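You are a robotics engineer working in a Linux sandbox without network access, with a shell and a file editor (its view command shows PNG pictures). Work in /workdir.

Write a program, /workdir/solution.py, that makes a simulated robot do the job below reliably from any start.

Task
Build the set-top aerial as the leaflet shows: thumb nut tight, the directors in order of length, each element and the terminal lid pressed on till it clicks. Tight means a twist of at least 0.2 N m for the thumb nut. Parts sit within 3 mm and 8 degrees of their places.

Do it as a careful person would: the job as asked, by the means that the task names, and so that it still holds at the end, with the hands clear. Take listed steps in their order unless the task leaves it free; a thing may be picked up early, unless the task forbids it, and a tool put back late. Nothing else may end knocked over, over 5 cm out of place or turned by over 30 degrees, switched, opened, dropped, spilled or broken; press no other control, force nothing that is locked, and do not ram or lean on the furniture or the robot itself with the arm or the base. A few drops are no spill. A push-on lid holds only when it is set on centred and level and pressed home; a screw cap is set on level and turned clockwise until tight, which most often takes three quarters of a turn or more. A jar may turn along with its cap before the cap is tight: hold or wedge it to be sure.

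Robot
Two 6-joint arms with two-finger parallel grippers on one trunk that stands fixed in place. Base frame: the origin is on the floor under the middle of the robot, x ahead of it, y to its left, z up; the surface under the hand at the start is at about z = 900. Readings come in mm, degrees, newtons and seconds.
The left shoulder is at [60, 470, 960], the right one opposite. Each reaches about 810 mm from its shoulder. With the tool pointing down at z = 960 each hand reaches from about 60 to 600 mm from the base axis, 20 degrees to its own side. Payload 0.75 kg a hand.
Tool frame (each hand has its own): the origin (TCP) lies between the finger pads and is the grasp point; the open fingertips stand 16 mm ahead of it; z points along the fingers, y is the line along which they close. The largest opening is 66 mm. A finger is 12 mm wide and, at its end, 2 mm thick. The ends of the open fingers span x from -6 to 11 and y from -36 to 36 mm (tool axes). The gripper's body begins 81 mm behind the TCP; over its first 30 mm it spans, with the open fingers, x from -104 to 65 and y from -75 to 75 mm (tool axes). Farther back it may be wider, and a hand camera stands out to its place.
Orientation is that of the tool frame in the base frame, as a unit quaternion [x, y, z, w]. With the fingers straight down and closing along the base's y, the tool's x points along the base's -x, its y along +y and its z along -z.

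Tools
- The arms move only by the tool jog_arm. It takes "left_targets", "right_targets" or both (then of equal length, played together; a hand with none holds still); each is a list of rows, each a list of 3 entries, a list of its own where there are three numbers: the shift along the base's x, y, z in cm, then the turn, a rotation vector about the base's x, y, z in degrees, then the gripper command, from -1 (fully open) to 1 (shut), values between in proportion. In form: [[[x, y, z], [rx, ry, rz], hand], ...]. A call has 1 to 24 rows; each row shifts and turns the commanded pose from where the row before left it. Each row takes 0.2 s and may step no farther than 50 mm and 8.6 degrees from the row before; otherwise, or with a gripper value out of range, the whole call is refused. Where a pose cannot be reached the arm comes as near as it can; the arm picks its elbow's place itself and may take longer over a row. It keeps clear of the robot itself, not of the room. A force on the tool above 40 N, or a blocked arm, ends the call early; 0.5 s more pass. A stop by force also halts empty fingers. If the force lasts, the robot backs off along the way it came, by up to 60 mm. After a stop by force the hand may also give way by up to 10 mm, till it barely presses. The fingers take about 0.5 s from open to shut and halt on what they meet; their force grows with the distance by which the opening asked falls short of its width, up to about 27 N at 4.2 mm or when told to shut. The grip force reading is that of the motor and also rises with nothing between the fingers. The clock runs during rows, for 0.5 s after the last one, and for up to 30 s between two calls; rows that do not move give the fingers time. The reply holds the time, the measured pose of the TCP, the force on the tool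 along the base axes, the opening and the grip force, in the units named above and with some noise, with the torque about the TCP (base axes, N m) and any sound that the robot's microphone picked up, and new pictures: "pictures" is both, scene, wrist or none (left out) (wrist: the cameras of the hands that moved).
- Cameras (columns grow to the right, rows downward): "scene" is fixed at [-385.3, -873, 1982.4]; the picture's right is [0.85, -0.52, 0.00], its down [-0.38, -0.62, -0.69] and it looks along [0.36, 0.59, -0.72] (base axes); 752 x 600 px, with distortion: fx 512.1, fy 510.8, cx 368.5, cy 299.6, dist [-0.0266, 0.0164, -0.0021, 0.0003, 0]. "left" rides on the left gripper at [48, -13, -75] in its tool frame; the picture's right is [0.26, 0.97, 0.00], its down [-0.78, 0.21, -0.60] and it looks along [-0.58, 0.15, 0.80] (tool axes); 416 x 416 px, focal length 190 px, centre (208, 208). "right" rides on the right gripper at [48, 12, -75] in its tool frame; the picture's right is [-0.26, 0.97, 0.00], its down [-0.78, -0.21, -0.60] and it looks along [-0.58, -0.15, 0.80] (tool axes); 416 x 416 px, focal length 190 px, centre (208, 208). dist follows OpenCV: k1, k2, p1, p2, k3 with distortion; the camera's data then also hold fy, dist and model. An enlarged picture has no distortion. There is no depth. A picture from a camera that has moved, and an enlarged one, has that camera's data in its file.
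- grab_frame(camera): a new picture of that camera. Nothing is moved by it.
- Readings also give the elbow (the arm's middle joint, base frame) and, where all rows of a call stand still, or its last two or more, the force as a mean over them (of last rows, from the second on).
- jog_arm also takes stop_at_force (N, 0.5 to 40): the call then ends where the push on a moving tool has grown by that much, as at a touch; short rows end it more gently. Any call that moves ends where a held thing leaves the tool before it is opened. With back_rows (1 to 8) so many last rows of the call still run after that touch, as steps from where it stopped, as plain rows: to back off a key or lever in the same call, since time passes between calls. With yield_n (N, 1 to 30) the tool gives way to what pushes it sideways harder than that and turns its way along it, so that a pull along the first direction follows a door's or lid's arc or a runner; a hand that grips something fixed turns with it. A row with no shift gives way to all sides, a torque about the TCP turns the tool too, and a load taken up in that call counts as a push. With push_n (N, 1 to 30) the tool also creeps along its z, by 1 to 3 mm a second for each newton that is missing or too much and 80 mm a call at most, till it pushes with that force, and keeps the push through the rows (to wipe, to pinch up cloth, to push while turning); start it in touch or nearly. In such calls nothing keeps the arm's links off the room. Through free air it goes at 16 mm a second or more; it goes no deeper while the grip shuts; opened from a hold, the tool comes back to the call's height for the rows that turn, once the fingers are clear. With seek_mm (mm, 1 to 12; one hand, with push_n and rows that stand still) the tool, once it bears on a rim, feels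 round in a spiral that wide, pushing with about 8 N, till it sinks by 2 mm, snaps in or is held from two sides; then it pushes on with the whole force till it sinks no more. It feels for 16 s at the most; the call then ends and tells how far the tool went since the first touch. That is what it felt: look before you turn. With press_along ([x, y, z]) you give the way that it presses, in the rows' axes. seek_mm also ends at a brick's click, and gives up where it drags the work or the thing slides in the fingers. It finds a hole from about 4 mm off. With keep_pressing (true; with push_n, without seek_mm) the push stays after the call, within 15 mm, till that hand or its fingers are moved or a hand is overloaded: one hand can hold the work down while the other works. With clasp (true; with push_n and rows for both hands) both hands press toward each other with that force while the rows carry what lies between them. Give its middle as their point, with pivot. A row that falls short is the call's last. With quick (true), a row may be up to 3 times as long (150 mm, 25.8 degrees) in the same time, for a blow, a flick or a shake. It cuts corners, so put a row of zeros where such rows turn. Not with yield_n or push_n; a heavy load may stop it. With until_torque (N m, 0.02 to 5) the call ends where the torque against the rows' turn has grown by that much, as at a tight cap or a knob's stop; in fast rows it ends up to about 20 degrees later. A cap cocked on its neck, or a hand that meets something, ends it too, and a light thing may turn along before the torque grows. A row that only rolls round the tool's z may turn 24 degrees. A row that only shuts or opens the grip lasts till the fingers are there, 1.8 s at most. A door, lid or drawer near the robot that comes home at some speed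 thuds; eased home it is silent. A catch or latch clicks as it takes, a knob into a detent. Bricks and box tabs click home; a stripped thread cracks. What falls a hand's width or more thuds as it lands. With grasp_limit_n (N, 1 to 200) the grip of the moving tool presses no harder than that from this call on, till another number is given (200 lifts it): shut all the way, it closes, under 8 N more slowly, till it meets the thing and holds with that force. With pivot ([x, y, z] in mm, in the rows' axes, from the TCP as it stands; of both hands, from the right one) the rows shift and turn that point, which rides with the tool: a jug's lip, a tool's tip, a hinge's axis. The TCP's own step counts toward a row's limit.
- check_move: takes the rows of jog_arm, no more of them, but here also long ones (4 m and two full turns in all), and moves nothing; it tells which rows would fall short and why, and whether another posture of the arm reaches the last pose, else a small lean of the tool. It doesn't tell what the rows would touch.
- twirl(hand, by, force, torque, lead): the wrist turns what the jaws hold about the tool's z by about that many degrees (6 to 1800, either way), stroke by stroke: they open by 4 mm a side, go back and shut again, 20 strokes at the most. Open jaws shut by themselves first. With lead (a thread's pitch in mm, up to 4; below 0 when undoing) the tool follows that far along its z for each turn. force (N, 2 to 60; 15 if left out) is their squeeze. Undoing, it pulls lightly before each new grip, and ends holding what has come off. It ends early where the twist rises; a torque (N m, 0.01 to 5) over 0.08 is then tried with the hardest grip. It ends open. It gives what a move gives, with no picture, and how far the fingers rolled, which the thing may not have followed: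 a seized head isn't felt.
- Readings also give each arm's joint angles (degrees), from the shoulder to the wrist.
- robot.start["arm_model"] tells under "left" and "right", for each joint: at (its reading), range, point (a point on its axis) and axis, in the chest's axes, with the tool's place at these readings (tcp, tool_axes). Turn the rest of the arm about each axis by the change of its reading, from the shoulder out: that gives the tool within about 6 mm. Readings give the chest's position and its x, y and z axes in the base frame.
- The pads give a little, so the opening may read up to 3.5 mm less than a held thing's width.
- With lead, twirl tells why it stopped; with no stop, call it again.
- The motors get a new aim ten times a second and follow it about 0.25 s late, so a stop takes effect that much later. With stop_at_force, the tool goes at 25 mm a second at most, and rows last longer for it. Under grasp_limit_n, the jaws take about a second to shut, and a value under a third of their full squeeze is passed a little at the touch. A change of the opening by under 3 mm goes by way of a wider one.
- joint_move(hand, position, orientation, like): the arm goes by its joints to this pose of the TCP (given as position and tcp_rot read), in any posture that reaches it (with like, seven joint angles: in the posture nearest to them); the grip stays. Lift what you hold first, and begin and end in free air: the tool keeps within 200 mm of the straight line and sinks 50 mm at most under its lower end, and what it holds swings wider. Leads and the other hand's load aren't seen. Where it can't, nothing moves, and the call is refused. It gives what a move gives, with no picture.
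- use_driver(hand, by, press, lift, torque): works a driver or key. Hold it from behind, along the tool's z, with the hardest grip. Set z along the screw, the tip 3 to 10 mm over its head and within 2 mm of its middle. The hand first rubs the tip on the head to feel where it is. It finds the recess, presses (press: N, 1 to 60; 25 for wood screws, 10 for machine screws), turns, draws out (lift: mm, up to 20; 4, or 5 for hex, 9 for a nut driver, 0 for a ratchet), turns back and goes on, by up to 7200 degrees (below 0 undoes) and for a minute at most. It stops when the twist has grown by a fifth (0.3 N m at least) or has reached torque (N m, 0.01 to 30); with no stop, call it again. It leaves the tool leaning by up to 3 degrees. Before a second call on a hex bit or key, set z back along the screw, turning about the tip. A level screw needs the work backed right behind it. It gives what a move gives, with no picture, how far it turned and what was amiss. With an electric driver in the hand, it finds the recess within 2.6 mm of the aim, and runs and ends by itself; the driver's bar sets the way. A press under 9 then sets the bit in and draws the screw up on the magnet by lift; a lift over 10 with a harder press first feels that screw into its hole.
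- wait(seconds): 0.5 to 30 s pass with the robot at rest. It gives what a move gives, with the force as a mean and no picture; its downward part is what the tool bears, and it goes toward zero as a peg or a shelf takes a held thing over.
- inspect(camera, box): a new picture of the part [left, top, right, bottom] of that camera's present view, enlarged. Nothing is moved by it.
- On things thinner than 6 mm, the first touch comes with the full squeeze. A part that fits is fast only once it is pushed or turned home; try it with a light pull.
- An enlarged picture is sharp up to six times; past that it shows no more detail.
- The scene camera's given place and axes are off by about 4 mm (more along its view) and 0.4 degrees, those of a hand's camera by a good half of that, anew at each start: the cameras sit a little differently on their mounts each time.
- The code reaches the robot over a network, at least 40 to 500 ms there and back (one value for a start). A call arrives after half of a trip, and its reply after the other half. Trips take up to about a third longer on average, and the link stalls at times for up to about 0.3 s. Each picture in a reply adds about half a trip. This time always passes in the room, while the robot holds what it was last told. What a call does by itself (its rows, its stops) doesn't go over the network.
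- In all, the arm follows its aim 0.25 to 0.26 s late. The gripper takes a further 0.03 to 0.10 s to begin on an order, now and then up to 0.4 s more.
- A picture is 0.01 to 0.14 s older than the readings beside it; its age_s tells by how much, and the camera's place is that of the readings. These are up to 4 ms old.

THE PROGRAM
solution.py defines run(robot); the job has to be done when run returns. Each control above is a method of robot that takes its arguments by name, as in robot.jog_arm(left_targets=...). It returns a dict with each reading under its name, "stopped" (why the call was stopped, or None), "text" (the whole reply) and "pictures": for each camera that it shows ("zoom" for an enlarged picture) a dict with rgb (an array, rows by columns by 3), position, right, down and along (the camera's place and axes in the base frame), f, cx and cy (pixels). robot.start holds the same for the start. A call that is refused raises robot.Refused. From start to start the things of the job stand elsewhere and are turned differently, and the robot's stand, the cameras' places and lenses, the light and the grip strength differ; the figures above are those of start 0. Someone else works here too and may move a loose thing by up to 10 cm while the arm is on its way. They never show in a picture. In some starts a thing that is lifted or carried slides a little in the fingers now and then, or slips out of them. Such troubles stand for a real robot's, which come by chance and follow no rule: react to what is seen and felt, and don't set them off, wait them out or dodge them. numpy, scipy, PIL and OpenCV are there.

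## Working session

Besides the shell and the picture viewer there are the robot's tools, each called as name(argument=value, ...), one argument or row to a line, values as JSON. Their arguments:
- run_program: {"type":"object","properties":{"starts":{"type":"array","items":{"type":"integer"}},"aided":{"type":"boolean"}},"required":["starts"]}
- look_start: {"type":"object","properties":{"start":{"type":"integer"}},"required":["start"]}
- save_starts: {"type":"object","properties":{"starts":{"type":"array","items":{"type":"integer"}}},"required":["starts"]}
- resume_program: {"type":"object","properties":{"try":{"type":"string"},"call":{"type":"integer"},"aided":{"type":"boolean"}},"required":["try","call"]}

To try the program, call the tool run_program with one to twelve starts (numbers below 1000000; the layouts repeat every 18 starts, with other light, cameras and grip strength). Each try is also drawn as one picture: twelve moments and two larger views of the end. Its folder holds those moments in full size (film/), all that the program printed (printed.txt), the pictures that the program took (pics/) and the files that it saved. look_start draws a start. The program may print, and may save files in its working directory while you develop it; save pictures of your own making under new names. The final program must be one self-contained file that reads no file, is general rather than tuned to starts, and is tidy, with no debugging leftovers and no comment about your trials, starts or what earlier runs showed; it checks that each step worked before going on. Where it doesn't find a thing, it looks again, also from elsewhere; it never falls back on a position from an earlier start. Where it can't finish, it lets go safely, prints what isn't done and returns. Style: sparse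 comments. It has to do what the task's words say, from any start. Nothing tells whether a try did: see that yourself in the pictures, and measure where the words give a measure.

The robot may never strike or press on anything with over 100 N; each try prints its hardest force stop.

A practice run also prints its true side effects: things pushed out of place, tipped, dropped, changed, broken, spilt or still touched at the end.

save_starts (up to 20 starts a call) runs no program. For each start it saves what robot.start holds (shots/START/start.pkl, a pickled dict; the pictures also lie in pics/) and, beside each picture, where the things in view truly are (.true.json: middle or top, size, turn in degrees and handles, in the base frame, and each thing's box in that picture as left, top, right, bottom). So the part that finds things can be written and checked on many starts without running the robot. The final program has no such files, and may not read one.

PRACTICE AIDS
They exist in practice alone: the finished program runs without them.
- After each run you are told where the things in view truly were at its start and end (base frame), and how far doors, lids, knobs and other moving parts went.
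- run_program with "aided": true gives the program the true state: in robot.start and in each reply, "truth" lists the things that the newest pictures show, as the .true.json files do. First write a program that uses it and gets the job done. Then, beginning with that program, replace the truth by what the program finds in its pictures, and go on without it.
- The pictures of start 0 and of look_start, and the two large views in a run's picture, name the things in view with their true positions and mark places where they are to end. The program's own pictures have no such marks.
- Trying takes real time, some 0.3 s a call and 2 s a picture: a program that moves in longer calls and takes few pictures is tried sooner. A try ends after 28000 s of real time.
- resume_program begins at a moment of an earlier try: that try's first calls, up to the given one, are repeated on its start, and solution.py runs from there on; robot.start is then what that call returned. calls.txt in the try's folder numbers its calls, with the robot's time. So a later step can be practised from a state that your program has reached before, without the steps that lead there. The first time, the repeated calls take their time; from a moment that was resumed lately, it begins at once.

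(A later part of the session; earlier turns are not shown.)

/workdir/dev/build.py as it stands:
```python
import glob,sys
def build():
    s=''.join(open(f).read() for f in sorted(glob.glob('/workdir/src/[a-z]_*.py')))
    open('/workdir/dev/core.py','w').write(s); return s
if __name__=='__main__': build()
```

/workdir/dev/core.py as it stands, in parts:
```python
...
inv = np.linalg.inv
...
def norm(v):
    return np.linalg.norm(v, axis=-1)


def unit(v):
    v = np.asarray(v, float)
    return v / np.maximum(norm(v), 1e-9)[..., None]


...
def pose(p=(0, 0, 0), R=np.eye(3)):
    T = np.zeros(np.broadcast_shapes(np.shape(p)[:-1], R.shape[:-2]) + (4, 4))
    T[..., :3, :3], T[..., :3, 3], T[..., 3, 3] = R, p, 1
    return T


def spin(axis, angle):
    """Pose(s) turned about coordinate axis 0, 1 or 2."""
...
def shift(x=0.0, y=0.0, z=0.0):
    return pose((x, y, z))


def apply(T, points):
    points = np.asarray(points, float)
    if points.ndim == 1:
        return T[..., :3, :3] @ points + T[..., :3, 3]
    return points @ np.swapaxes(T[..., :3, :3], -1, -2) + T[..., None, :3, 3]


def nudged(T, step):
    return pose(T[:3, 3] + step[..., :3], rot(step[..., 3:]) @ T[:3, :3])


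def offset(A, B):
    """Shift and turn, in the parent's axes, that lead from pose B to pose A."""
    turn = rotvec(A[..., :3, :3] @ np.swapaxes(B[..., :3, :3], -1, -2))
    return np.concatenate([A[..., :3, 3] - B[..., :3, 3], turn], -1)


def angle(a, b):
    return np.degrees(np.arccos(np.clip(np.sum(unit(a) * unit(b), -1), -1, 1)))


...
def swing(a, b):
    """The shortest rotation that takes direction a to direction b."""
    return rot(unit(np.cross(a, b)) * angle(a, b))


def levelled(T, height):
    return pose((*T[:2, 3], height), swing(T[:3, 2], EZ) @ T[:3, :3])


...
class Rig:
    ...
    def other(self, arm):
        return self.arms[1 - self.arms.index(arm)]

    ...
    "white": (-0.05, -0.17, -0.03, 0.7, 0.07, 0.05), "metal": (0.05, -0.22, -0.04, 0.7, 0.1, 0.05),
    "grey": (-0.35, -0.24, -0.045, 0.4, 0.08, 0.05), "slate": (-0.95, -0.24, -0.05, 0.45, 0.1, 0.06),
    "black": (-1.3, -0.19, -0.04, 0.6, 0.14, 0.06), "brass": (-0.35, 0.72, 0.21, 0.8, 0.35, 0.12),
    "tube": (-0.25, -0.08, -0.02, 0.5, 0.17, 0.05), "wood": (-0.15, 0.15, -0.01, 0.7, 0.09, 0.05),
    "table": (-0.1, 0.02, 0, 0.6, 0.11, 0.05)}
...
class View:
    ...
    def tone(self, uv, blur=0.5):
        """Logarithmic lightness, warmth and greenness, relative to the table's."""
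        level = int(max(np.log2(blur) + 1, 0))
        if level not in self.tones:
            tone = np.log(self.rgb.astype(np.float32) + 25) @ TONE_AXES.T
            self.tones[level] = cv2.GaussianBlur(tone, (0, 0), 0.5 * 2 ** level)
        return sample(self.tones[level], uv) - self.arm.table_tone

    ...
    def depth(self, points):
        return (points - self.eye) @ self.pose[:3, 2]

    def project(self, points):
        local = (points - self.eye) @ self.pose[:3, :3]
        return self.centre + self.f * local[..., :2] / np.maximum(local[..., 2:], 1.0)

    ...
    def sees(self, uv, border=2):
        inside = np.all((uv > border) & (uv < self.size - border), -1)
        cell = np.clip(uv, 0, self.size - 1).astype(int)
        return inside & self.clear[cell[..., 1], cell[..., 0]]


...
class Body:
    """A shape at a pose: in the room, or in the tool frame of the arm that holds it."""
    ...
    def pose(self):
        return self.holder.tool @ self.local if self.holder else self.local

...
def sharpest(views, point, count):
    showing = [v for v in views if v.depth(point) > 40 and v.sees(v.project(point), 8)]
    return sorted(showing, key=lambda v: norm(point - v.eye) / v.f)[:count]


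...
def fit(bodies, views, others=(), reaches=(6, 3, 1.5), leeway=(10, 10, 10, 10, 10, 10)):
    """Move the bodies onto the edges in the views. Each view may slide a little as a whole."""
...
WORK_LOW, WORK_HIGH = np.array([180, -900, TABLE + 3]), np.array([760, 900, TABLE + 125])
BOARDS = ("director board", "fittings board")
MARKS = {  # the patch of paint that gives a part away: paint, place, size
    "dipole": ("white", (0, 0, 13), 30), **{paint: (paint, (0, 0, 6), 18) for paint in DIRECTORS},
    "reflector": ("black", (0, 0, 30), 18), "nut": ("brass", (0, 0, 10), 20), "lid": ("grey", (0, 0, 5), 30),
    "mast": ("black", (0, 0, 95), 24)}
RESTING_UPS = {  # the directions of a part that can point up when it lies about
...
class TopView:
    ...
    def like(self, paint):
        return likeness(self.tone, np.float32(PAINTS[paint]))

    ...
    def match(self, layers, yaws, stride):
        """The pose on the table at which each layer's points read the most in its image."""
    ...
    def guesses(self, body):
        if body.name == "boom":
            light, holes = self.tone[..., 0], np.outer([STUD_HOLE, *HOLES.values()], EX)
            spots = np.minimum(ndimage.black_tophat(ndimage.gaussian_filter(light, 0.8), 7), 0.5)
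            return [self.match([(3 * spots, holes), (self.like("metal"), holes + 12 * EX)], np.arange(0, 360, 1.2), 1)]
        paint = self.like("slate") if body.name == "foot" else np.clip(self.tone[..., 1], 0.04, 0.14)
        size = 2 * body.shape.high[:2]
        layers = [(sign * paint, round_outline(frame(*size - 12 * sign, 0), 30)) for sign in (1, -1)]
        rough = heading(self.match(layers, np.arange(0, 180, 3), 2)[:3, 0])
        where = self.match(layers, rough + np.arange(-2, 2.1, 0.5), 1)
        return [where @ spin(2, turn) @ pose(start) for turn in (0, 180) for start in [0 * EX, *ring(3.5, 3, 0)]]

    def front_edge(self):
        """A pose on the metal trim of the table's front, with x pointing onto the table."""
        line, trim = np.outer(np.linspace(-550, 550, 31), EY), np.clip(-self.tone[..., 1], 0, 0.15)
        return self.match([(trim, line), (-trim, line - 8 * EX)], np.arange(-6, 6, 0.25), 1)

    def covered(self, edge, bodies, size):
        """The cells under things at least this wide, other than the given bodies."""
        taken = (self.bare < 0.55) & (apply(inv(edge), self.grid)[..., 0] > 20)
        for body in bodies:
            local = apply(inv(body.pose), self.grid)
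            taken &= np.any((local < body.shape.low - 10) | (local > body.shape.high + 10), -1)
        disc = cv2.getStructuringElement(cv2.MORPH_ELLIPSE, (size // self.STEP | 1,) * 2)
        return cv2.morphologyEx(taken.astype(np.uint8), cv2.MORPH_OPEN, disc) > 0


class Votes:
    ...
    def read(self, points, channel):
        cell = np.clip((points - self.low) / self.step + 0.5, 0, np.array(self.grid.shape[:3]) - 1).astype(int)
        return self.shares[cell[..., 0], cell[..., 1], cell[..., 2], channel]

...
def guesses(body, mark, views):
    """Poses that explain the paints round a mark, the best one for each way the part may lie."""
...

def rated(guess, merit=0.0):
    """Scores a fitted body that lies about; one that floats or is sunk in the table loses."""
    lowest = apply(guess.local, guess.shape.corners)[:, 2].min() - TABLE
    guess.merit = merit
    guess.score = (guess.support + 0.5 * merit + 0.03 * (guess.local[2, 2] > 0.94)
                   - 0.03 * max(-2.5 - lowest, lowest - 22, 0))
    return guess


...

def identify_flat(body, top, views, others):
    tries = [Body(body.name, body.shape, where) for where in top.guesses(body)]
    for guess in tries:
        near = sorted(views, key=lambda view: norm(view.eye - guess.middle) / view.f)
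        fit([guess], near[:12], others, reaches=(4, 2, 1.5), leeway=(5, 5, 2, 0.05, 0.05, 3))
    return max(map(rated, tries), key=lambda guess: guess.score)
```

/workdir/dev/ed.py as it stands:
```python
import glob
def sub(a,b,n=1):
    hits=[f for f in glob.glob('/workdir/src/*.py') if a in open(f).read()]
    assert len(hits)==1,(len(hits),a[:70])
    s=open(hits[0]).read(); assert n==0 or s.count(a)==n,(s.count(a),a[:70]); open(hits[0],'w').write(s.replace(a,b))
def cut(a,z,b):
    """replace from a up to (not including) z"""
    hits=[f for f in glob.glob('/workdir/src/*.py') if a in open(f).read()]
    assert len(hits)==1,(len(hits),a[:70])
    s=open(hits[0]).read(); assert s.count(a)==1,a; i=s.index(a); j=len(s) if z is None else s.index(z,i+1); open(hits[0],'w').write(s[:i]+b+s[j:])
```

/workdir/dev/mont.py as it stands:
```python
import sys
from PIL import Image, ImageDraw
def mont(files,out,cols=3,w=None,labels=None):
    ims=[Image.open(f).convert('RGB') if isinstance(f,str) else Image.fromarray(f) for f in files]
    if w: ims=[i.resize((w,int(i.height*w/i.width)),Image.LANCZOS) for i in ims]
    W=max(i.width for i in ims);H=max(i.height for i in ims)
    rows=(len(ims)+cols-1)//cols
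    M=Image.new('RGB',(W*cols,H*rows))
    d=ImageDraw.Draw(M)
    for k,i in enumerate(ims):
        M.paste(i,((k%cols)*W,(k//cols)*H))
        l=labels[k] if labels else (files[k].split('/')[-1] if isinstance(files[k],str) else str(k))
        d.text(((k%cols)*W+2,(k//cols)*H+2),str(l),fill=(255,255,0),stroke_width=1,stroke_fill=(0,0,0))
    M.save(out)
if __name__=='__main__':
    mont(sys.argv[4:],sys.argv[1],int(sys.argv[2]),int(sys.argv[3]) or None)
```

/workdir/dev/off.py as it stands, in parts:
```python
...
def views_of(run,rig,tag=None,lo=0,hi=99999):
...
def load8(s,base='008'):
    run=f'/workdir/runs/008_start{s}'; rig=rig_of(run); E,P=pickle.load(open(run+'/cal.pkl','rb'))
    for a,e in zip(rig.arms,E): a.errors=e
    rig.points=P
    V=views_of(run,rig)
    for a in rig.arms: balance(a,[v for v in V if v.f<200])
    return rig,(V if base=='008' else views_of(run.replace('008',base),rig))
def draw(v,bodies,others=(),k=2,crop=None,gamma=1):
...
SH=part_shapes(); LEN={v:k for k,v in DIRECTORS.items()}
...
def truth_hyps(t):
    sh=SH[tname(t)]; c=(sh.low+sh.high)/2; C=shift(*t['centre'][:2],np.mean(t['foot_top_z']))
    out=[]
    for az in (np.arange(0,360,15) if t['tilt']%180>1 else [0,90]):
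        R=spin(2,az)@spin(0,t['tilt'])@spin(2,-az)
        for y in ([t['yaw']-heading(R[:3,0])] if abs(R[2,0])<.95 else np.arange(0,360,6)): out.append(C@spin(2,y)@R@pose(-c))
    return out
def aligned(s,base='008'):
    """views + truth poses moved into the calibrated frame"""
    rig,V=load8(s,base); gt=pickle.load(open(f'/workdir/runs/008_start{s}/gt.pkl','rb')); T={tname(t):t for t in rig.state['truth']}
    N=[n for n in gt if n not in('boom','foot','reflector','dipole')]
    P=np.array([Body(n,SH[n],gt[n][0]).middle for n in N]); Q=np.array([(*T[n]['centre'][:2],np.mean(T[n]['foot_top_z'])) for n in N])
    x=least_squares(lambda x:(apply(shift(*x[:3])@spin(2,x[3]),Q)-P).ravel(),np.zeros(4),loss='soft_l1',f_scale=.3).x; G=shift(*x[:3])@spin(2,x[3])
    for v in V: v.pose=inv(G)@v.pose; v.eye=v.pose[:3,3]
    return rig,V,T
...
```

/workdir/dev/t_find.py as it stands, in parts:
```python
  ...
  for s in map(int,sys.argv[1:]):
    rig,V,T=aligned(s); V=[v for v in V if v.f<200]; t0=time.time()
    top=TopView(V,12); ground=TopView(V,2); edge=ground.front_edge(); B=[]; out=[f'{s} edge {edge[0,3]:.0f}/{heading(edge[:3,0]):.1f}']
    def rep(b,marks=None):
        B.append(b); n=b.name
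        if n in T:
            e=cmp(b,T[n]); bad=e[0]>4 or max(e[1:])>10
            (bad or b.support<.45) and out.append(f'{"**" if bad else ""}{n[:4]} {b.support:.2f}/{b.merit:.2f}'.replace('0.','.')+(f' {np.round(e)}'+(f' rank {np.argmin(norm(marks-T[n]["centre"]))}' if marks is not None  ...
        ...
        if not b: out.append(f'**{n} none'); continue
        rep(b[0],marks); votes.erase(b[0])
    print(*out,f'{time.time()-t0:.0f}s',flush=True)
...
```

View /workdir/tmp/a.png

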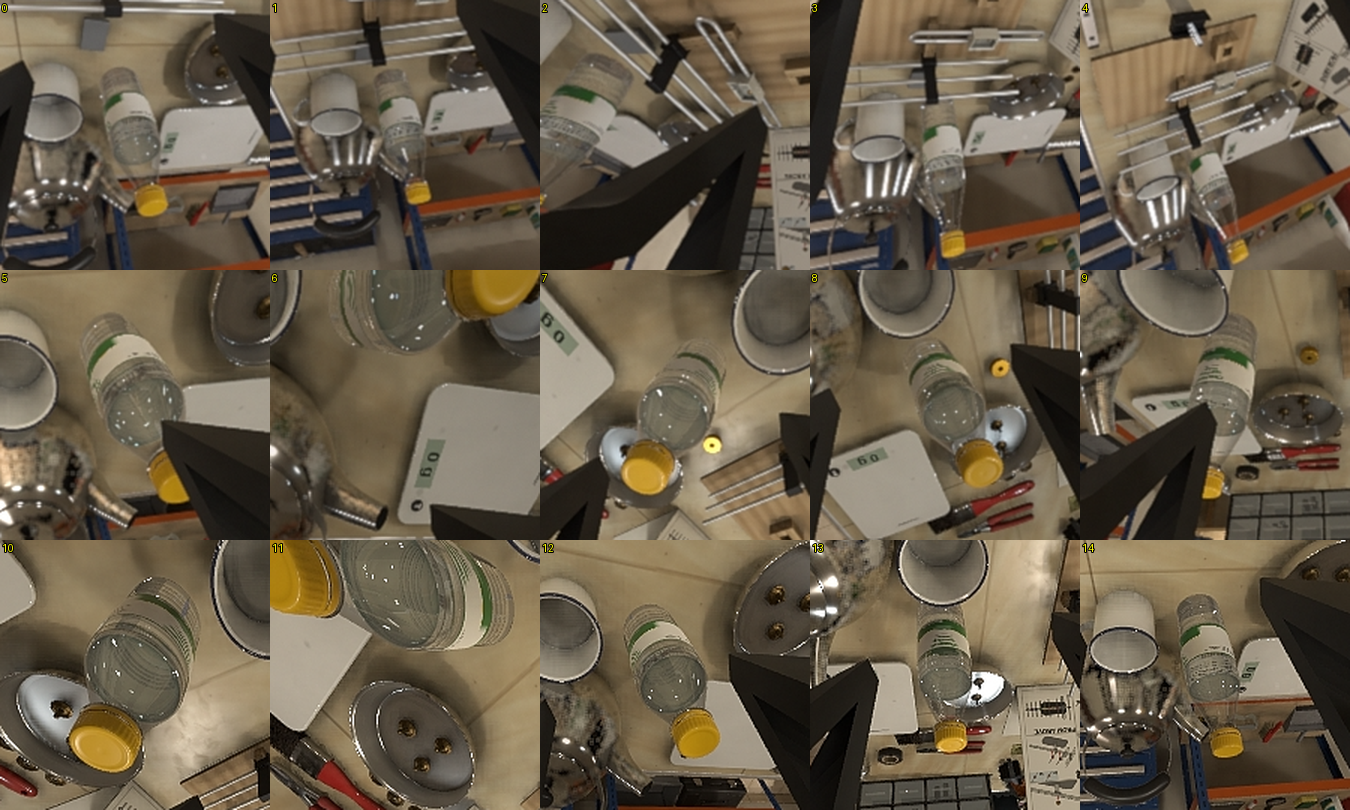

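```bash
cd /workdir && export OMP_NUM_THREADS=1 && (python dev/t_find.py 0 1 2 3 4 5 > tmp/f1.txt 2>&1 & python dev/t_find.py 6 7 8 10 13 16 > tmp/f2.txt 2>&1; wait; cat tmp/f1.txt tmp/f2.txt); rm -f tmp/a.png; cat > dev/t1.py <<'E'
from off import *
FB = np.array([(x, r + y, z, r) for z, y, r, xs in [
    (15, 0, 1.2, (-0.5, 3.5, 7.5)), (10.5, 0.3, 2.1, (-1.5, 3, 7.7)), (4.5, 0.8, 3, (-2.8, 2.5, 7.7)), (-4, 1.7, 4.3, (-4.5, 1.7, 8)), (-16, 3, 6.2, (-7, 0.5, 8)), (-31, 4.5, 8.5, (-9.5, 9.5)), (-48, 6.3, 11, (-11, 11)), (-68, 7, 11, (-8, 8))] for x in xs])
PB = np.array([(x, y, -96, 19) for x in (-12, 12) for y in (-58, -30, 30, 58)] + [(0, 0, -110, 36), (0,0,-150, 40), (0,0,-195,45), (-45, 0, -120, 33), (-75, 0, -120, 33), (44, 0, -95, 27)])
C=[]
for s in (0,3,13):
    rig,V=load8(s)
    for v in V:
        if v.f>200: continue
        o=rig.other(v.arm); T=v.tools[o]; c=apply(T,np.array([0,0,-100.]))
        if v.depth(c)>100 and v.sees(v.project(c),20): C.append((norm(c-v.eye),v,o))
rig,_=load8(0)
for r in sorted(glob.glob('runs/01[0-9]_start0')):
    for v in views_of(r,rig):
        o=rig.other(v.arm); T=v.tools[o]; c=apply(T,np.array([0,0,-100.]))
        if v.depth(c)>100 and v.sees(v.project(c),40): C.append((norm(c-v.eye)*190/v.f,v,o))
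C.sort(key=lambda c:c[0]); print(len(C)); ims=[]; seen=[]
for d,v,o in C:
    T=v.tools[o]; e=unit(apply(inv(T),v.eye))
    if any(angle(e,x)<14 for x in seen): continue
    seen.append(e); w=v.widths[o]
    B=np.r_[FB+(0,w/2,0,0),(FB+(0,w/2,0,0))*(1,-1,1,1),PB]; P=apply(T,B[:,:3]); im=cv2.resize((255*(v.rgb/255)**.5).astype(np.uint8),None,fx=3,fy=3,interpolation=cv2.INTER_CUBIC)
    for p,r in zip(P,B[:,3]): cv2.circle(im,tuple((v.project(p)*3).astype(int)),int(3*v.f*r/max(v.depth(p),20)),(0,255,0),1)
    c=apply(T,np.array([0,0,-100.])); h=min(int(3*v.f*170/v.depth(c)),620); u=np.clip(v.project(c)*3,h,1248-h).astype(int); ims.append(im[u[1]-h:u[1]+h,u[0]-h:u[0]+h])
    if len(ims)==8: break
mont(ims,'tmp/a.png',4,400)
E
python dev/t1.py
```

```text
0 edge 182/-0.2 5s **nut .61/.50 [ 1. 13.  0.] rank 0 **lid .46/.41 [  4. 174.   2.] rank 0 mast .36/.37 18s
1 edge 182/0.2 5s **yell .53/.40 [ 2. 11.  0.] rank 1 **mast .22/.25 [68.  6.  0.] rank 12 18s
2 edge 180/0.0 **dire .25/.00 [676.   0.  86.] fitt .44/.00 5s **mast .21/.31 [ 4.  6. 15.] rank 3 16s
3 edge 180/0.0 5s 14s
4 edge 184/0.2 5s **lid .53/.48 [ 2. 16.  1.] rank 0 **mast .20/.34 [ 1.  1. 61.] rank 2 19s
5 edge 184/-0.2 foot .42/.00 fitt .45/.00 5s **whit .43/.49 [ 6. 79.  0.] rank 1 **nut .58/.45 [ 2. 18.  0.] rank 0 **lid .34/.37 [  7. 161.   1.] rank 0 24s
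6 edge 184/-0.2 5s **nut .63/.46 [ 1. 10.  0.] rank 0 **lid .44/.41 [ 2. 12.  1.] rank 0 mast .40/.35 25s
7 edge 182/0.2 5s blue .43/.46 17s
8 edge 182/-0.2 5s **lid .63/.48 [ 3. 13.  1.] rank 0 13s
10 edge 182/-0.2 5s whit .43/.38 19s
13 edge 182/0.2 5s **lid .54/.42 [ 2. 11.  1.] rank 0 17s
16 edge 186/0.0 5s **nut .46/.49 [621.  63.   0.] rank 1 **lid .54/.42 [  4. 175.   0.] rank 0 13s
8
```

View /workdir/tmp/a.png

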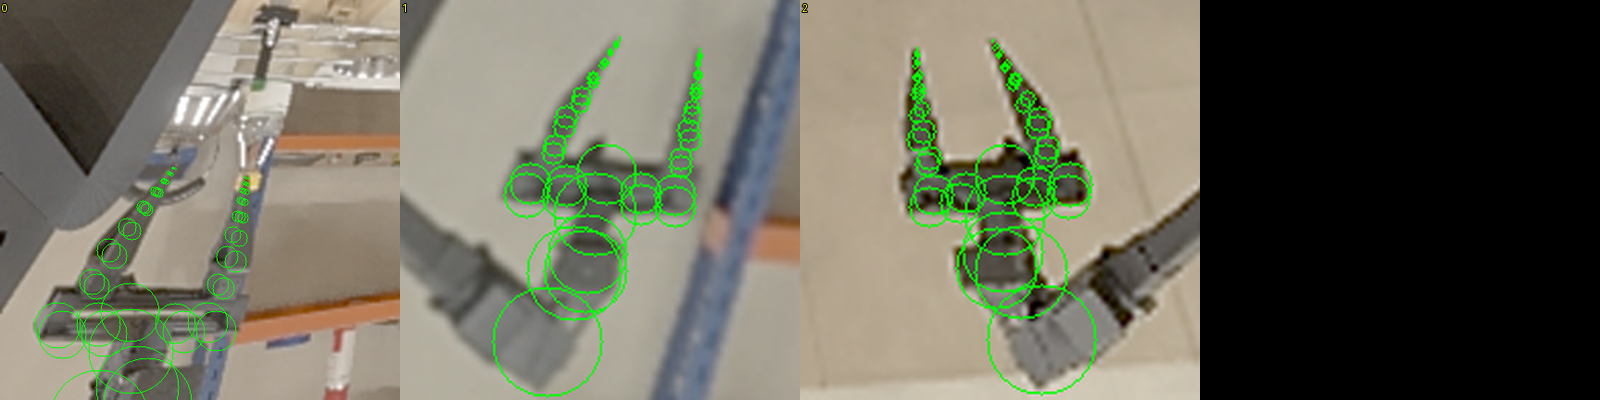

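```bash
cd /workdir && export OMP_NUM_THREADS=1 && cd dev && python - <<'E'
from ed import *
cut('''        line, trim = np.outer''','''    def covered''','''        trim = np.minimum(ndimage.black_tophat(self.tone[..., 1], (7, 1)), 0.06)
        return self.match([(trim, np.outer(np.linspace(-550, 550, 41), EY))], np.arange(-6, 6, 0.25), 1)

''')
sub('''        paint = self.like("slate") if body.name == "foot" else np.clip(self.tone[..., 1], 0.04, 0.14)
        size = 2 * body.shape.high[:2]
''','''        paint, size = self.like("slate" if body.name == "foot" else "wood"), 2 * body.shape.high[:2]
''')
sub('"wood": (-0.15, 0.15, -0.01, 0.7, 0.09, 0.05)','"wood": (-0.15, 0.18, -0.01, 0.6, 0.12, 0.06)')
cut('def rated(guess','def identify_flat','''def variants(name, where):
    """Poses that a rough guess is easily mistaken for."""
    middle = {"nut": 10.1, "lid": 5, "dipole": 13.3, "mast": 63, "reflector": 35}.get(name, 7)
    centred = where @ shift(z=middle)
    if abs(where[2, 2]) < 0.85:
        turns = [spin(2, 90)] if name == "mast" else [spin(1, turn) for turn in (90, 180, 270)]
        return [where] + [centred @ turn @ shift(z=-middle) for turn in turns]
    level = pose(centred[:3, 3], swing(where[:3, 2] * where[2, 2], EZ) @ where[:3, :3])
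    turns = [spin(2, turn) for turn in {"mast": (0, 45, 90, 135), "nut": (0, 15), "lid": (0, 90)}.get(name, (0,))]
    flips = (0,) if name in ("mast", "reflector") else (0, 180)
    return [where] + [level @ turn @ spin(1, flip) @ shift(z=-middle) for turn in turns for flip in flips]


def rated(guess, merit=0.0):
    """Scores a fitted body that lies about; one that floats, is sunk in the table or leans loses."""
    lowest = apply(guess.local, guess.shape.corners)[:, 2].min() - TABLE
    guess.score = (guess.support + 0.5 * merit + 0.04 * (guess.local[2, 2] > 0.95)
                   - 0.03 * max(-2 - lowest, lowest - 22, 0))
    return guess


def best(bodies):
    return max(bodies, key=lambda body: body.score)


def identify(body, marks, views, others):
    """The best fit of a loose part at each of the marks, the likeliest first."""
    found, most = [], 0.15

    def fitted(where):
        guess = Body(body.name, body.shape, where)
        fit([guess], sharpest(views, guess.middle, 4), others, leeway=(10, 10, 10, 3, 3, 10))
        return guess

    for mark in marks:
        showing = sharpest(views, mark, 7)
        if body.shape.high.max() > 110:
            showing += [v for v in views if v.f < 250 and v not in showing and norm(v.eye - mark) < 500]
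        options = guesses(body, mark, showing) if len(showing) > 1 else []
        merit = max([0] + [merit for merit, _ in options])
        most = max(most, merit)
        tries = [rated(fitted(where), merit) for merit, where in options if merit > 0.55 * most]
        if tries:
            found.append(best(rated(fitted(where), merit) for where in variants(body.name, best(tries).local)))
            if found[-1].score > 0.78:
                break
    return sorted(found, key=lambda guess: -guess.score)


''')
sub("return max(map(rated, tries), key=lambda guess: guess.score)","return best(map(rated, tries))")
s=open('t_find.py').read().replace('b.merit','b.score').replace("V=[v for v in V if v.f<200]","Z=[v for v in V if v.f>200]; V=[v for v in V if v.f<200]").replace("        rep(b[0],marks)","""        if n in('nut','lid','mast') or b[0].support<.5:
            z=sharpest(Z,b[0].middle,2); s0=b[0].support
            if len(z)==2: b=identify(b[0],[apply(b[0].local,np.array(anchor,float))],V+z,B) or b; out.append(f'[{n[:3]} {s0:.2f}>{b[0].support:.2f}]')
        rep(b[0],marks)""")
open('t_find.py','w').write(s)
E
cd ..; (python dev/t_find.py 0 1 2 3 4 5 > tmp/f1.txt 2>&1 & python dev/t_find.py 6 7 8 10 13 16 > tmp/f2.txt 2>&1; wait; cat tmp/f1.txt tmp/f2.txt)
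```

```text
0 edge 226/0.2 5s [nut 0.62>0.57] **nut .57/.85 [ 2. 37.  0.] rank 0 [lid 0.50>0.51] [mas 0.37>0.45] 23s
1 edge 226/0.5 5s [nut 0.76>0.75] [lid 0.74>0.77] **mast .30/.41 [718.  23.   0.] rank 6 22s
2 edge 276/0.2 fitt .42/.46 5s [nut 0.73>0.62] [lid 0.71>0.76] [mas 0.53>0.56] 19s
3 edge 276/-0.5 5s [whi 0.48>0.52] [nut 0.79>0.74] [lid 0.67>0.57] [mas 0.62>0.65] 28s
4 edge 226/-0.5 5s **dipo .57/.84 [ 1. 10.  1.] rank 0 [blu 0.49>0.56] [nut 0.59>0.69] [lid 0.60>0.65] [mas 0.42>0.46] 26s
5 edge 326/0.5 foot .42/.46 fitt .44/.48 5s [nut 0.53>0.57] [lid 0.37>0.36] **lid .36/.61 [ 4. 18.  2.] rank 0 [mas 0.46>0.48] 25s
6 edge 226/0.5 5s [nut 0.67>0.68] [lid 0.41>0.46] **lid .46/.68 [  3. 178.   1.] rank 0 [mas 0.41>0.50] 26s
7 edge 228/-0.5 5s [blu 0.47>0.54] [nut 0.66>0.76] [lid 0.71>0.73] [mas 0.58>0.64] 20s
8 edge 326/0.0 5s [lid 0.65>0.71] [mas 0.67>0.72] 15s
10 edge 224/0.0 5s [whi 0.42>0.43] whit .43/.71 [nut 0.78>0.77] [lid 0.79>0.76] [mas 0.54>0.58] 28s
13 edge 226/0.0 5s [gre 0.49>0.51] [nut 0.77>0.82] [lid 0.63>0.62] [mas 0.65>0.73] 24s
16 edge 226/-0.5 5s [nut 0.69>0.69] [lid 0.72>0.64] [mas 0.55>0.57] 21s
```

```bash
cd /workdir && export OMP_NUM_THREADS=1 && rm -f tmp/a.png; cat > dev/t1.py <<'E'
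from off import *
ims=[];L=[]
for s,n in ((0,'nut'),(0,'lid'),(5,'lid'),(6,'lid'),(1,'mast'),(0,'mast')):
    rig,V,T=aligned(s); H=[Body(n,SH[n],h) for h in truth_hyps(T[n])]; W=sharpest(V,H[0].middle,4)
    for h in H: h.T0=h.local; fit([h],W,reaches=(2,1.5),leeway=(1,1,1,.3,.3,10))
    b=max(H,key=lambda h:h.support); print(s,n,b.support,offset(b.local,b.T0),[round(v.f) for v in W])
    for v in W[:3]:
        ims.append(draw(v,[b],k=3,crop=260))
        for p in ([(0,0,10)] if n=='lid' else [(0,0,40),(0,0,93)] if n=='mast' else [(8,0,15)]): print('   ',v.tone(v.project(apply(b.local,np.array(p,float)))))
mont(ims,'tmp/a.png',6)
E
python dev/t1.py
```

```text
0 nut 0.6891893882652346 [-0.03 -0.24  0.66  0.   -0.    0.25] [552, 533, 482, 395]
    [-0.55  0.84  0.24]
    [0.04 0.83 0.28]
    [-0.01  0.83  0.28]
0 lid 0.2835783396812068 [ 0.1  -0.6  -0.09  0.03  0.01 -0.05] [859, 731, 719, 452]
    [-0.36 -0.24 -0.04]
    [-0.35 -0.25 -0.04]
    [-0.38 -0.24 -0.04]
5 lid 0.45111273655367123 [ 0.21 -0.01  0.41 -0.02  0.07  0.73] [646, 704, 550, 571]
    [-0.24 -0.24 -0.04]
    [-0.2  -0.23 -0.03]
    [-0.26 -0.24 -0.04]
6 lid 0.5001771811243428 [ 0.1  -0.16 -0.15 -0.01  0.02  0.02] [679, 509, 416, 473]
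    [-0.1  -0.26 -0.04]
    [ 0.04 -0.25 -0.04]
    [-0.11 -0.26 -0.04]
1 mast 0.531700371697847 [-0.03  0.88 -0.19 -0.   -0.02  0.08] [596, 654, 395, 190]
    [-0.15 -0.21 -0.04]
    [-0.95 -0.26 -0.06]
    [ 0.29 -0.22 -0.04]
    [-1.18 -0.23 -0.04]
    [ 0.09 -0.22 -0.04]
    [-0.74 -0.23 -0.04]
0 mast 0.44509928267317006 [-0.12 -0.14  0.6  -0.01 -0.08 -0.49] [395, 482, 190, 190]
    [-1.07 -0.25 -0.05]
    [ 0.19 -0.18 -0.04]
    [-0.22 -0.   -0.01]
    [-1.25 -0.16 -0.04]
    [-0.15 -0.09 -0.02]
    [-0.25 -0.24 -0.04]
```

View /workdir/tmp/a.png

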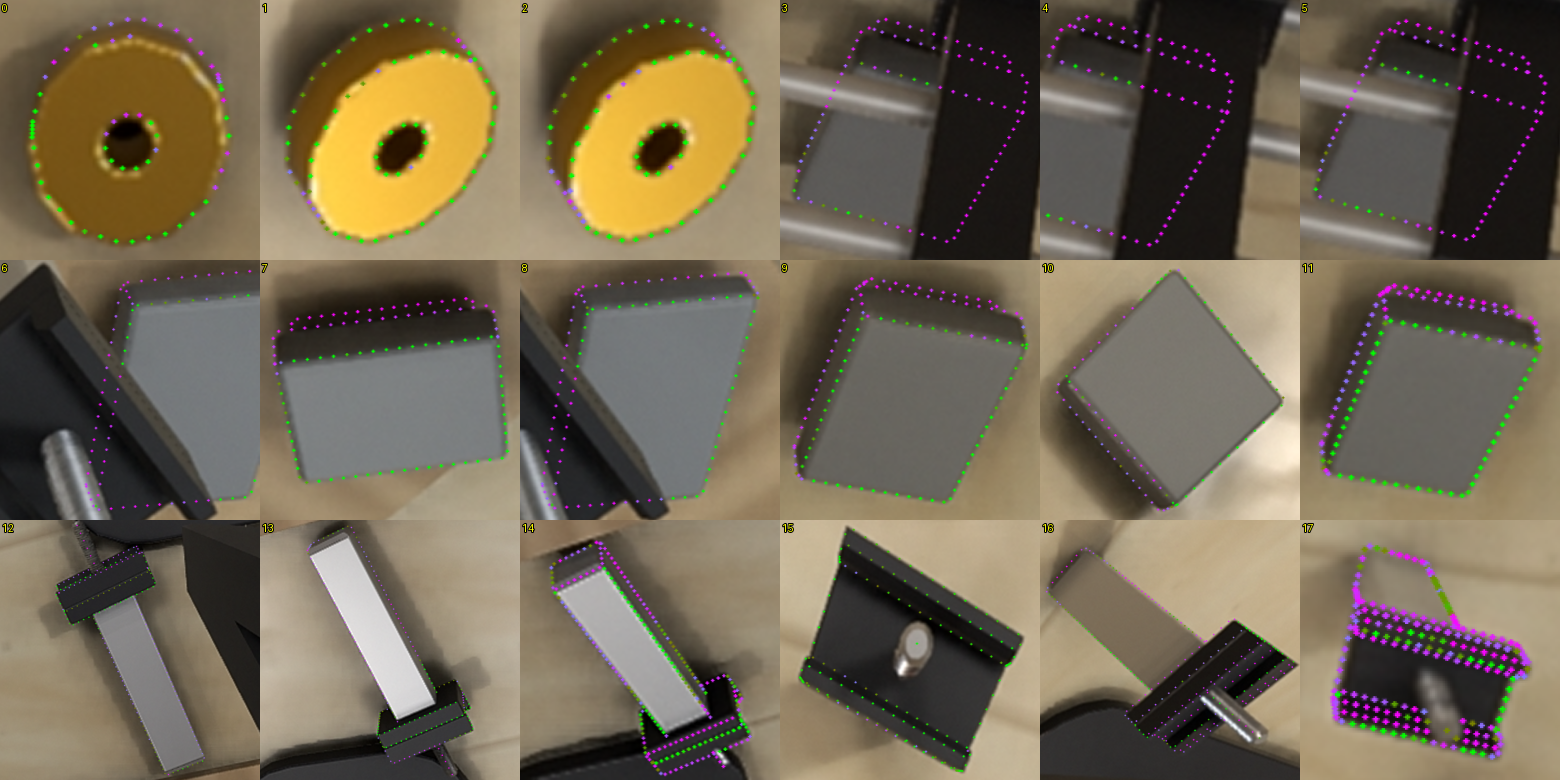

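```bash
cd /workdir && export OMP_NUM_THREADS=1 && cd dev && python - <<'E'
from ed import *
sub('"black": (-1.3, -0.19, -0.04, 0.6, 0.14, 0.06)','"black": (-1.25, -0.2, -0.04, 0.65, 0.14, 0.06)')
sub('"tube": (-0.25, -0.08, -0.02, 0.5, 0.17, 0.05)','"tube": (-0.15, -0.14, -0.03, 0.65, 0.16, 0.05)')
sub('"grey": (-0.35, -0.24, -0.045, 0.4, 0.08, 0.05)','"grey": (-0.33, -0.24, -0.045, 0.5, 0.08, 0.05)')
sub('''"nut": ("brass", (0, 0, 10), 20), "lid": ("grey", (0, 0, 5), 30),
    "mast": ("black", (0, 0, 95), 24)}''','''"mast": ("black", (0, 0, 95), 24), "nut": ("brass", (0, 0, 10), 20),
    "lid": ("grey", (0, 0, 5), 30)}''')
cut('def variants(name','def identify_flat','''def lowest(body):
    return apply(body.pose, body.shape.corners)[:, 2].min() - TABLE


def variants(body):
    """Poses that a rough guess is easily mistaken for."""
    name, where = body.name, body.local
    middle = {"nut": 10.1, "lid": 5, "dipole": 13.3, "mast": 95, "reflector": 35}.get(name, 7)
    centred, poses = where @ shift(z=middle), [where]
    if abs(where[2, 2]) < 0.85:
        turns = [spin(2, 90)] if name == "mast" else [spin(1, turn) for turn in (90, 180, 270)]
        poses += [centred @ turn @ shift(z=-middle) for turn in turns]
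    upright = levelled(centred @ spin(1, 180 * (where[2, 2] < 0)), centred[2, 3])
    for turn in {"mast": (0, 45, 90, 135), "nut": (0, 15), "lid": (0, 90)}.get(name, (0,)):
        poses += [upright @ spin(2, turn) @ spin(1, flip) @ shift(z=-middle) for flip in (180, 0)]
        poses += [levelled(poses[-1], TABLE + floor - body.shape.low[2]) for floor in FLOORS]
    return [where for where in poses if lowest(body.at(where)) > -8]


def rated(guess):
    """Scores a fitted body that lies about: standing flat is likely, floating or sunk in the table is not."""
    height, upright = lowest(guess), guess.local[2, 2]
    flat = upright > 0.997 and min(abs(height - floor) for floor in FLOORS) < 2
    guess.score = guess.support + 0.04 * (upright > 0.95) + 0.04 * flat - 0.03 * max(-2 - height, height - 22, 0)
    return guess


def best(bodies):
    return max(bodies, key=lambda body: body.score)


def fitted(body, where, views, others, reaches=(3, 1.5)):
    guess = body.at(where)
    fit([guess], sharpest(views, guess.middle, 4), others, reaches, leeway=(10, 10, 10, 2, 2, 10))
    return rated(guess)


def polished(body, views, others):
    """The best fit in the neighbourhood of a rough pose."""
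    tries = [fitted(body, where, views, others) for where in [body.local, *variants(body)]]
    for spread in (2.5, 1.5):
        for guess in sorted(tries, key=lambda guess: -guess.score)[:3]:
            tries += [fitted(body, nudged(guess.local, spread * step * (1, 1, 0.4, 1, 1, 2)), views, others)
                      for step in CHANCE.normal(size=(3, 6))]
    return best(tries)


def identify(body, marks, views, others):
    """The best fit of a loose part at each of the marks, the likeliest first."""
    found, most = [], 0.15
    for mark in marks:
        showing = sharpest(views, mark, 7)
        if body.shape.high.max() > 110:
            showing += [v for v in views if v.f < 250 and v not in showing and norm(v.eye - mark) < 500]
        options = guesses(body, mark, showing) if len(showing) > 1 else []
        own = max([0] + [merit for merit, _ in options])
        most = max(most, own)
        tries = [fitted(body, where, views, others, (6, 3, 1.5)) for merit, where in options if merit > 0.55 * most]
        if tries:
            found.append(polished(best(tries), views, others) if best(tries).score > 0.17 else best(tries))
            found[-1].score += own / 2
            if found[-1].score > 0.8:
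                break
    return sorted(found, key=lambda guess: -guess.score)


''')
sub('BOARDS = ("director board", "fittings board")\n','BOARDS = ("director board", "fittings board")\nFLOORS = (0, 8)  # heights of the table and of the boards\' plates\n')
s=open('t_find.py').read().replace('''f' rank {np.argmin(norm(marks-T[n]["centre"]))}\'''','''f' rank {np.argmin(norm(marks-T[n]["centre"]))} {norm(marks-T[n]["centre"]).min():.0f}\'''')
open('t_find.py','w').write(s)
E
cd ..; (python dev/t_find.py 0 1 2 3 4 5 > tmp/f1.txt 2>&1 & python dev/t_find.py 6 7 8 10 13 16 > tmp/f2.txt 2>&1; wait; cat tmp/f1.txt tmp/f2.txt)
```

```text
0 edge 226/0.2 5s [mas 0.35>0.45] [nut 0.58>0.66] [lid 0.53>0.51] 32s
1 edge 226/0.5 5s [mas 0.64>0.65] [nut 0.79>0.78] [lid 0.75>0.79] 26s
2 edge 276/0.2 fitt .42/.50 5s [mas 0.51>0.55] [nut 0.74>0.70] [lid 0.75>0.78] 28s
3 edge 276/-0.5 4s [whi 0.49>0.52] [mas 0.59>0.62] [nut 0.79>0.74] [lid 0.69>0.69] 35s
4 edge 226/-0.5 4s [blu 0.50>0.57] [mas 0.37>0.41] mast .41/.64 [nut 0.59>0.71] [lid 0.61>0.66] 28s
5 edge 326/0.5 foot .42/.50 fitt .44/.52 4s [mas 0.41>0.44] mast .44/.64 [nut 0.54>0.44] **nut .44/.76 [ 5. 47.  0.] rank 0 5 [lid 0.51>0.48] 30s
6 edge 226/0.5 5s [mas 0.40>0.51] [nut 0.70>0.67] [lid 0.51>0.54] 34s
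7 edge 228/-0.5 5s [blu 0.48>0.56] [mas 0.57>0.63] [nut 0.67>0.76] [lid 0.75>0.75] 27s
8 edge 326/0.0 5s **blue .57/.90 [5. 2. 0.] rank 0 8 **whit .85/1.12 [386.   1.  70.] rank 0 12 [mas 0.65>0.71] [lid 0.66>0.71] 27s
10 edge 224/0.0 4s [whi 0.43>0.43] whit .43/.75 [mas 0.55>0.59] [nut 0.76>0.78] [lid 0.81>0.77] 34s
13 edge 226/0.0 5s [gre 0.49>0.52] [mas 0.62>0.71] [nut 0.80>0.81] [lid 0.70>0.67] 23s
16 edge 226/-0.5 5s [mas 0.54>0.57] [nut 0.66>0.46] **nut .46/.73 [621.  12.   0.] rank 1 4 [lid 0.74>0.67] 26s
```

```bash
cd /workdir && ls runs | tr '\n' ' ' && cat runs/018_start0/solution.py && grep -v -E '^#[0-9]+ (grab|insp|wait)' runs/018_start0/log.txt | cut -c1-170 | tail -42; cat runs/010_start0/solution.py
```

```text
002_start0 003_start0 004_start0 004_start10 004_start16 005_start15 005_start16 005_start7 006_start12 007_start12 007_start9 008_start0 008_start1 008_start10 008_start13 008_start16 008_start2 008_start3 008_start4 008_start5 008_start6 008_start7 008_start8 009_start0 010_start0 011_start1 011_start2 011_start21 012_start0 013_start0 014_start0 015_start0 016_start0 017_start0 018_start0 019_start0 020_start0 import sys; sys.path.insert(0,'/workdir/dev')
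from x import *
def run(robot):
    x=X(robot,0,('017_start0','tight')); R,L,B=x.R,x.L,x.B
    m=B['mast'].local; p=apply(m,(0,0,120)); c=R.tool[:3,3]; c[2]=1022+6+16
    az=heading(c-R.shoulder)
    def at(q6,c): return pose(c)@fingers_down(az-q6)
    x.grip(R,36)
    for i in range(6):
        x.go(R,at(-150,c),fine=True)
        x.grip(R,0)
        if R.width<20: break
        r=x.jog(R,(0,0,0),20,turn=R.command[:3,2]*300,until_torque=.15); x.P(R.tool[:3,3]-c,R.q[5],R.reading('moment'),r['time'])
        x.truth('nut','boom')
        if r['stopped']: break
        x.grip(R,36)
    x.zoom(L,p,30); x.jog(R,(0,0,0),1,3)
    x.ck('snug')
    for i in range(10):
        x.jog(R,(0,0,0),2,3,turn=R.command[:3,2]*3); x.P(R.q[5]); x.truth('nut','foot')
        if R.reading('moment')[2]>.45: break
    R.push((0,0,0)); x.grip(R,50); x.go(R,shift(-30,-30,50)@R.tool)
    x.ck('tight')
    x.go(R,shift(330,-400,1130)@fingers_down(0))
    T=shift(280,-30,909.5)@spin(2,-90)@inv(B['blue'].local); x.P(L.ik(T))
    if L.margin(T)<0: T=shift(280,-30,909.5)@spin(2,90)@inv(B['blue'].local)
    x.go(L,shift(0,30,70)@T); x.go(L,T,arc=False,fine=True); x.release(L,'blue',up=40); x.go(L,shift(300,150,1100)@fingers_down(-80)); x.truth('director')
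    B['boom'].local=B['foot'].local@shift(50,0,106.7); V=[x.full(L),x.full(R),x.zoom(R,apply(B['boom'].local,(170,0,10)),90)]
    x.go(R,shift(250,-90,1120)@fingers_down(70)); V+=[x.full(R),x.zoom(R,B['blue'].middle,90),x.zoom(L,B['blue'].middle,90)]
    x.fit(['boom','blue'],V,reaches=(10,5,2))
    G=max([pose(B['blue'].middle+(0,0,9))@fingers_down(heading(B['blue'].local[:3,0])+t)@shift(-3) for t in(90,-90)],key=lambda T:-abs(R.ik(T)[5]))
    x.pick(R,'blue',G,up=170); x.fit(['blue'],[x.zoom(R,B['blue'].middle,40),x.full(R)])
    x.ck('held')
    def goal(h): return max([B['boom'].local@shift(211,0,15+h)@spin(2,t)@inv(B['blue'].local) for t in(0,180)],key=lambda T:-abs(R.ik(T)[5]))
    x.go(R,goal(50)); x.go(R,goal(14),arc=False,fine=True); x.full(R)
    x.ck('above')
    for h in(8,3,0): R.follow(R.line(goal(h),step=4),free=False); x.P(offset(R.tool,goal(0)))
    for f in (3,6,9,12,16,20,25):
        r=R.push((0,0,-f)); x.P(f,offset(R.tool,goal(0))); x.truth('foot','boom')
        if r.get('heard') or offset(R.tool,goal(0))[2]<-15: break
    R.push((0,0,0)); R.follow(R.line(goal(0),step=4),free=False)
    x.release(R,'blue'); x.truth('director','boom')
#304 jog_  R [374.5 -406.9 1046.1] F[-4.3 -0.3 -2.7] w16.9/26.9   ['stops so far: 3, the hardest at 40 N']
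    e [ 0.23  0.9  -0.16  0.13  0.12  0.01]
#305 jog_  R [374.1 -408.2 1046.5] F[5.1 0.1 0.5] w16.9/26.6   ['stops so far: 3, the hardest at 40 N']
   err [-0.17 -0.39  0.25 -0.1   0.14  0.13]
CK above 307
#308 jog_  R [374.7 -408.1 1040.7] F[1.6 0.0 2.5] w16.9/26.6   ['stops so far: 3, the hardest at 40 N']
[ 0.19 -0.1   8.43 -0.12 -0.08 -0.11]
#309 jog_  R [374.9 -408.2 1036.5] F[0.0 0.7 3.0] w16.9/27.5   ['stops so far: 3, the hardest at 40 N']
[ 0.4  -0.19  4.23 -0.12 -0.08 -0.22]
#310 jog_  R [375.4 -408.4 1033.8] F[0.4 -0.6 3.4] w16.9/26.4   ['stops so far: 3, the hardest at 40 N']
[ 0.9  -0.39  1.53 -0.12 -0.08 -0.22]
#311 jog_  R [374.6 -409.5 1032.1] F[-2.8 -0.6 0.1] w16.9/27.1   ['stops so far: 3, the hardest at 40 N']
3 [ 0.1  -1.49 -0.14 -0.44  0.29 -0.21]
   T aerial foot 260.0 [407.0, -160.0, 923.0] -65.0 0 [900.0, 946.0]
   T boom 464.0 [428.0, -206.0, 1015.0] -65.0 1 [1002.0, 1027.0]
#313 jog_  R [375.1 -411.3 1028.1] F[-1.0 -0.3 1.0] w16.9/27.5   ['stops so far: 3, the hardest at 40 N']
6 [ 0.6  -3.29 -4.11 -1.1   0.8  -0.29]
   T aerial foot 260.0 [407.0, -160.0, 923.0] -65.0 0 [900.0, 946.0]
   T boom 464.0 [428.0, -206.0, 1015.0] -65.0 1 [1002.0, 1027.0]
#315 jog_  R [375.2 -413.2 1022.3] F[0.9 0.6 2.6] w16.9/26.6   ['stops so far: 3, the hardest at 40 N']
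9 [ 0.7  -5.19 -9.83 -1.72  1.77 -0.37]
   T aerial foot 260.0 [407.0, -160.0, 923.0] -65.0 0 [900.0, 946.0]
   T boom 464.0 [428.0, -206.0, 1015.0] -65.0 1 [1002.0, 1027.0]
#317 jog_  R [375.1 -415.5 1014.4] F[-0.2 0.5 2.5] w16.9/27.0   ['stops so far: 3, the hardest at 40 N']
12 [  0.6   -7.49 -17.66  -2.45   2.74  -0.33]
   T aerial foot 260.0 [407.0, -160.0, 923.0] -65.0 0 [900.0, 946.0]
   T boom 464.0 [428.0, -206.0, 1015.0] -65.0 1 [1002.0, 1027.0]
#319 jog_  R [375.1 -415.7 1014.4] F[-0.3 0.2 -2.4] w16.9/27.1   ['stops so far: 3, the hardest at 40 N']
#320 jog_  R [375.3 -408.4 1033.2] F[0.7 0.1 -3.0] w16.9/26.5   ['stops so far: 3, the hardest at 40 N']
#321 jog_  R [375.3 -408.3 1033.4] F[0.5 -0.6 -1.4] w16.9/26.6   ['stops so far: 3, the hardest at 40 N']
#322 jog_  R [375.3 -408.3 1033.5] F[1.9 0.9 -0.2] w39.6/0.0   ['stops so far: 3, the hardest at 40 N']
#323 jog_  R [375.8 -408.4 1094.4] F[-4.8 -0.5 -2.6] w39.6/0.0   ['stops so far: 3, the hardest at 40 N']
   err [ 0.44 -0.16  0.9  -0.02  0.   -0.09]
   T boom 464.0 [428.0, -206.0, 1015.0] -65.0 1 [1002.0, 1027.0]
   T director 188.0 [425.0, 161.0, 926.0] -86.0 0 [915.0, 938.0]
   T director 179.0 [417.0, 269.0, 926.0] -86.0 0 [915.0, 938.0]
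   T director 170.0 [484.0, 90.0, 919.0] -85.0 10 [893.0, 946.0]
   T director 161.0 [422.0, 197.0, 926.0] -86.0 0 [915.0, 938.0]
   T director 152.0 [317.0, -410.0, 913.0] -79.0 51 [899.0, 927.0]
   T director 143.0 [420.0, 233.0, 926.0] -86.0 0 [915.0, 938.0]
   T director 134.0 [243.0, 50.0, 911.0] -177.0 0 [900.0, 923.0]
   T director board 250.0 [425.0, 161.0, 912.0] -86.0 0 [900.0, 924.0]
import sys; sys.path.insert(0,'/workdir/dev')
from x import *
def run(robot):
    x=X(robot,0); R,L,B=x.R,x.L,x.B
    f=B['foot'].pose; yaw=(heading(f[:3,0])+180)%180
    G=pose(apply(f,(0,0,36)))@fingers_down(yaw)@shift(-2)
    x.go(R,shift(-50,-10,130)@G); x.go(R,shift(z=35)@G,arc=False,fine=True); x.go(R,G,arc=False,fine=True)
    x.jog(R,(0,0,0),1,3)
    x.grip(R,0); x.take(R,'foot')
    for i in range(5): x.jog(R,(0,0,4),2,3)
    x.truth('foot'); x.full(R)
    x.jog(R,(0,0,-12),2,3)
    for i in range(4): x.jog(R,(-25,-4,0),4,3)
    x.truth('foot')
    x.jog(R,(0,0,-8),2,3); x.drop('foot'); x.grip(R,66); x.jog(R,(0,0,0),1,3)
    x.go(R,shift(z=90)@R.tool,arc=False); x.truth('foot')
    V=[x.full(R),x.zoom(R,apply(B['foot'].pose,(0,0,40)),50),x.full(L)]; x.fit(['foot'],V,reaches=(12,6,3,1.5))
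    x.ck('foot')
    m=B['mast'].pose; yaw=(heading(m[:3,0])+90)%180-90
    G=pose(apply(m,(0,0,97)))@fingers_down(yaw)@shift(-2)
    x.go(R,shift(z=60)@R.tool,arc=False); x.go(R,shift(z=70)@G,fine=True); x.fit(['mast'],[x.zoom(R,B['mast'].middle,70),x.zoom(L,B['mast'].middle,80)])
    m=B['mast'].pose; G=pose(apply(m,(0,0,97)))@fingers_down(yaw)@shift(-2)
    x.go(R,G,arc=False,fine=True); x.grip(R,0); x.take(R,'mast')
    x.go(R,shift(z=70)@G,arc=False)
    f=levelled(B['foot'].pose,B['foot'].pose[2,3]); 
    def goal(h): return max([f@spin(2,t)@shift(z=h)@inv(B['mast'].local) for t in(0,180)],key=lambda T:-abs(R.ik(T)[5]))
    x.go(R,goal(66)); x.go(R,goal(54),fine=True)
    W=x.watch(L,apply(f,(0,0,60)),100,40,260); x.P(W); x.go(L,W)
    p=apply(f,(0,0,80))
    x.fit(['mast','foot'],[x.zoom(R,p,60),x.zoom(L,p,90),x.zoom(L,apply(f,(0,0,50)),35),*V]); f=B['foot'].pose
    x.go(R,goal(50),fine=True); x.ck('above')
    x.jog(R,(0,0,-45),15,stop_at_force=12); x.P(offset(B['mast'].pose,f)); x.truth('mast')
    x.jog(R,(0,0,0),1,3)
    for i in range(4): x.jog(R,(0,0,-3),1,3); x.P(offset(B['mast'].pose,f))
    x.truth('mast')
    for i in range(7): x.jog(R,(0,0,3),1,3); x.P(offset(B['mast'].pose,f))
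    x.jog(R,(0,0,0),10,push_n=15);x.P(offset(B['mast'].pose,f))
    x.jog(R,(0,0,0),1,3)
    x.drop('mast'); x.grip(R,50); x.jog(R,(0,0,0),1,3); x.jog(R,(0,0,70),3,3); x.truth('mast','foot')
    x.fit(['mast','foot'],[x.zoom(R,p,60),x.zoom(L,p,90),x.zoom(L,apply(f,(0,0,110)),35)]); x.P(offset(B['mast'].pose,B['foot'].pose))
    x.ck('mast')
```

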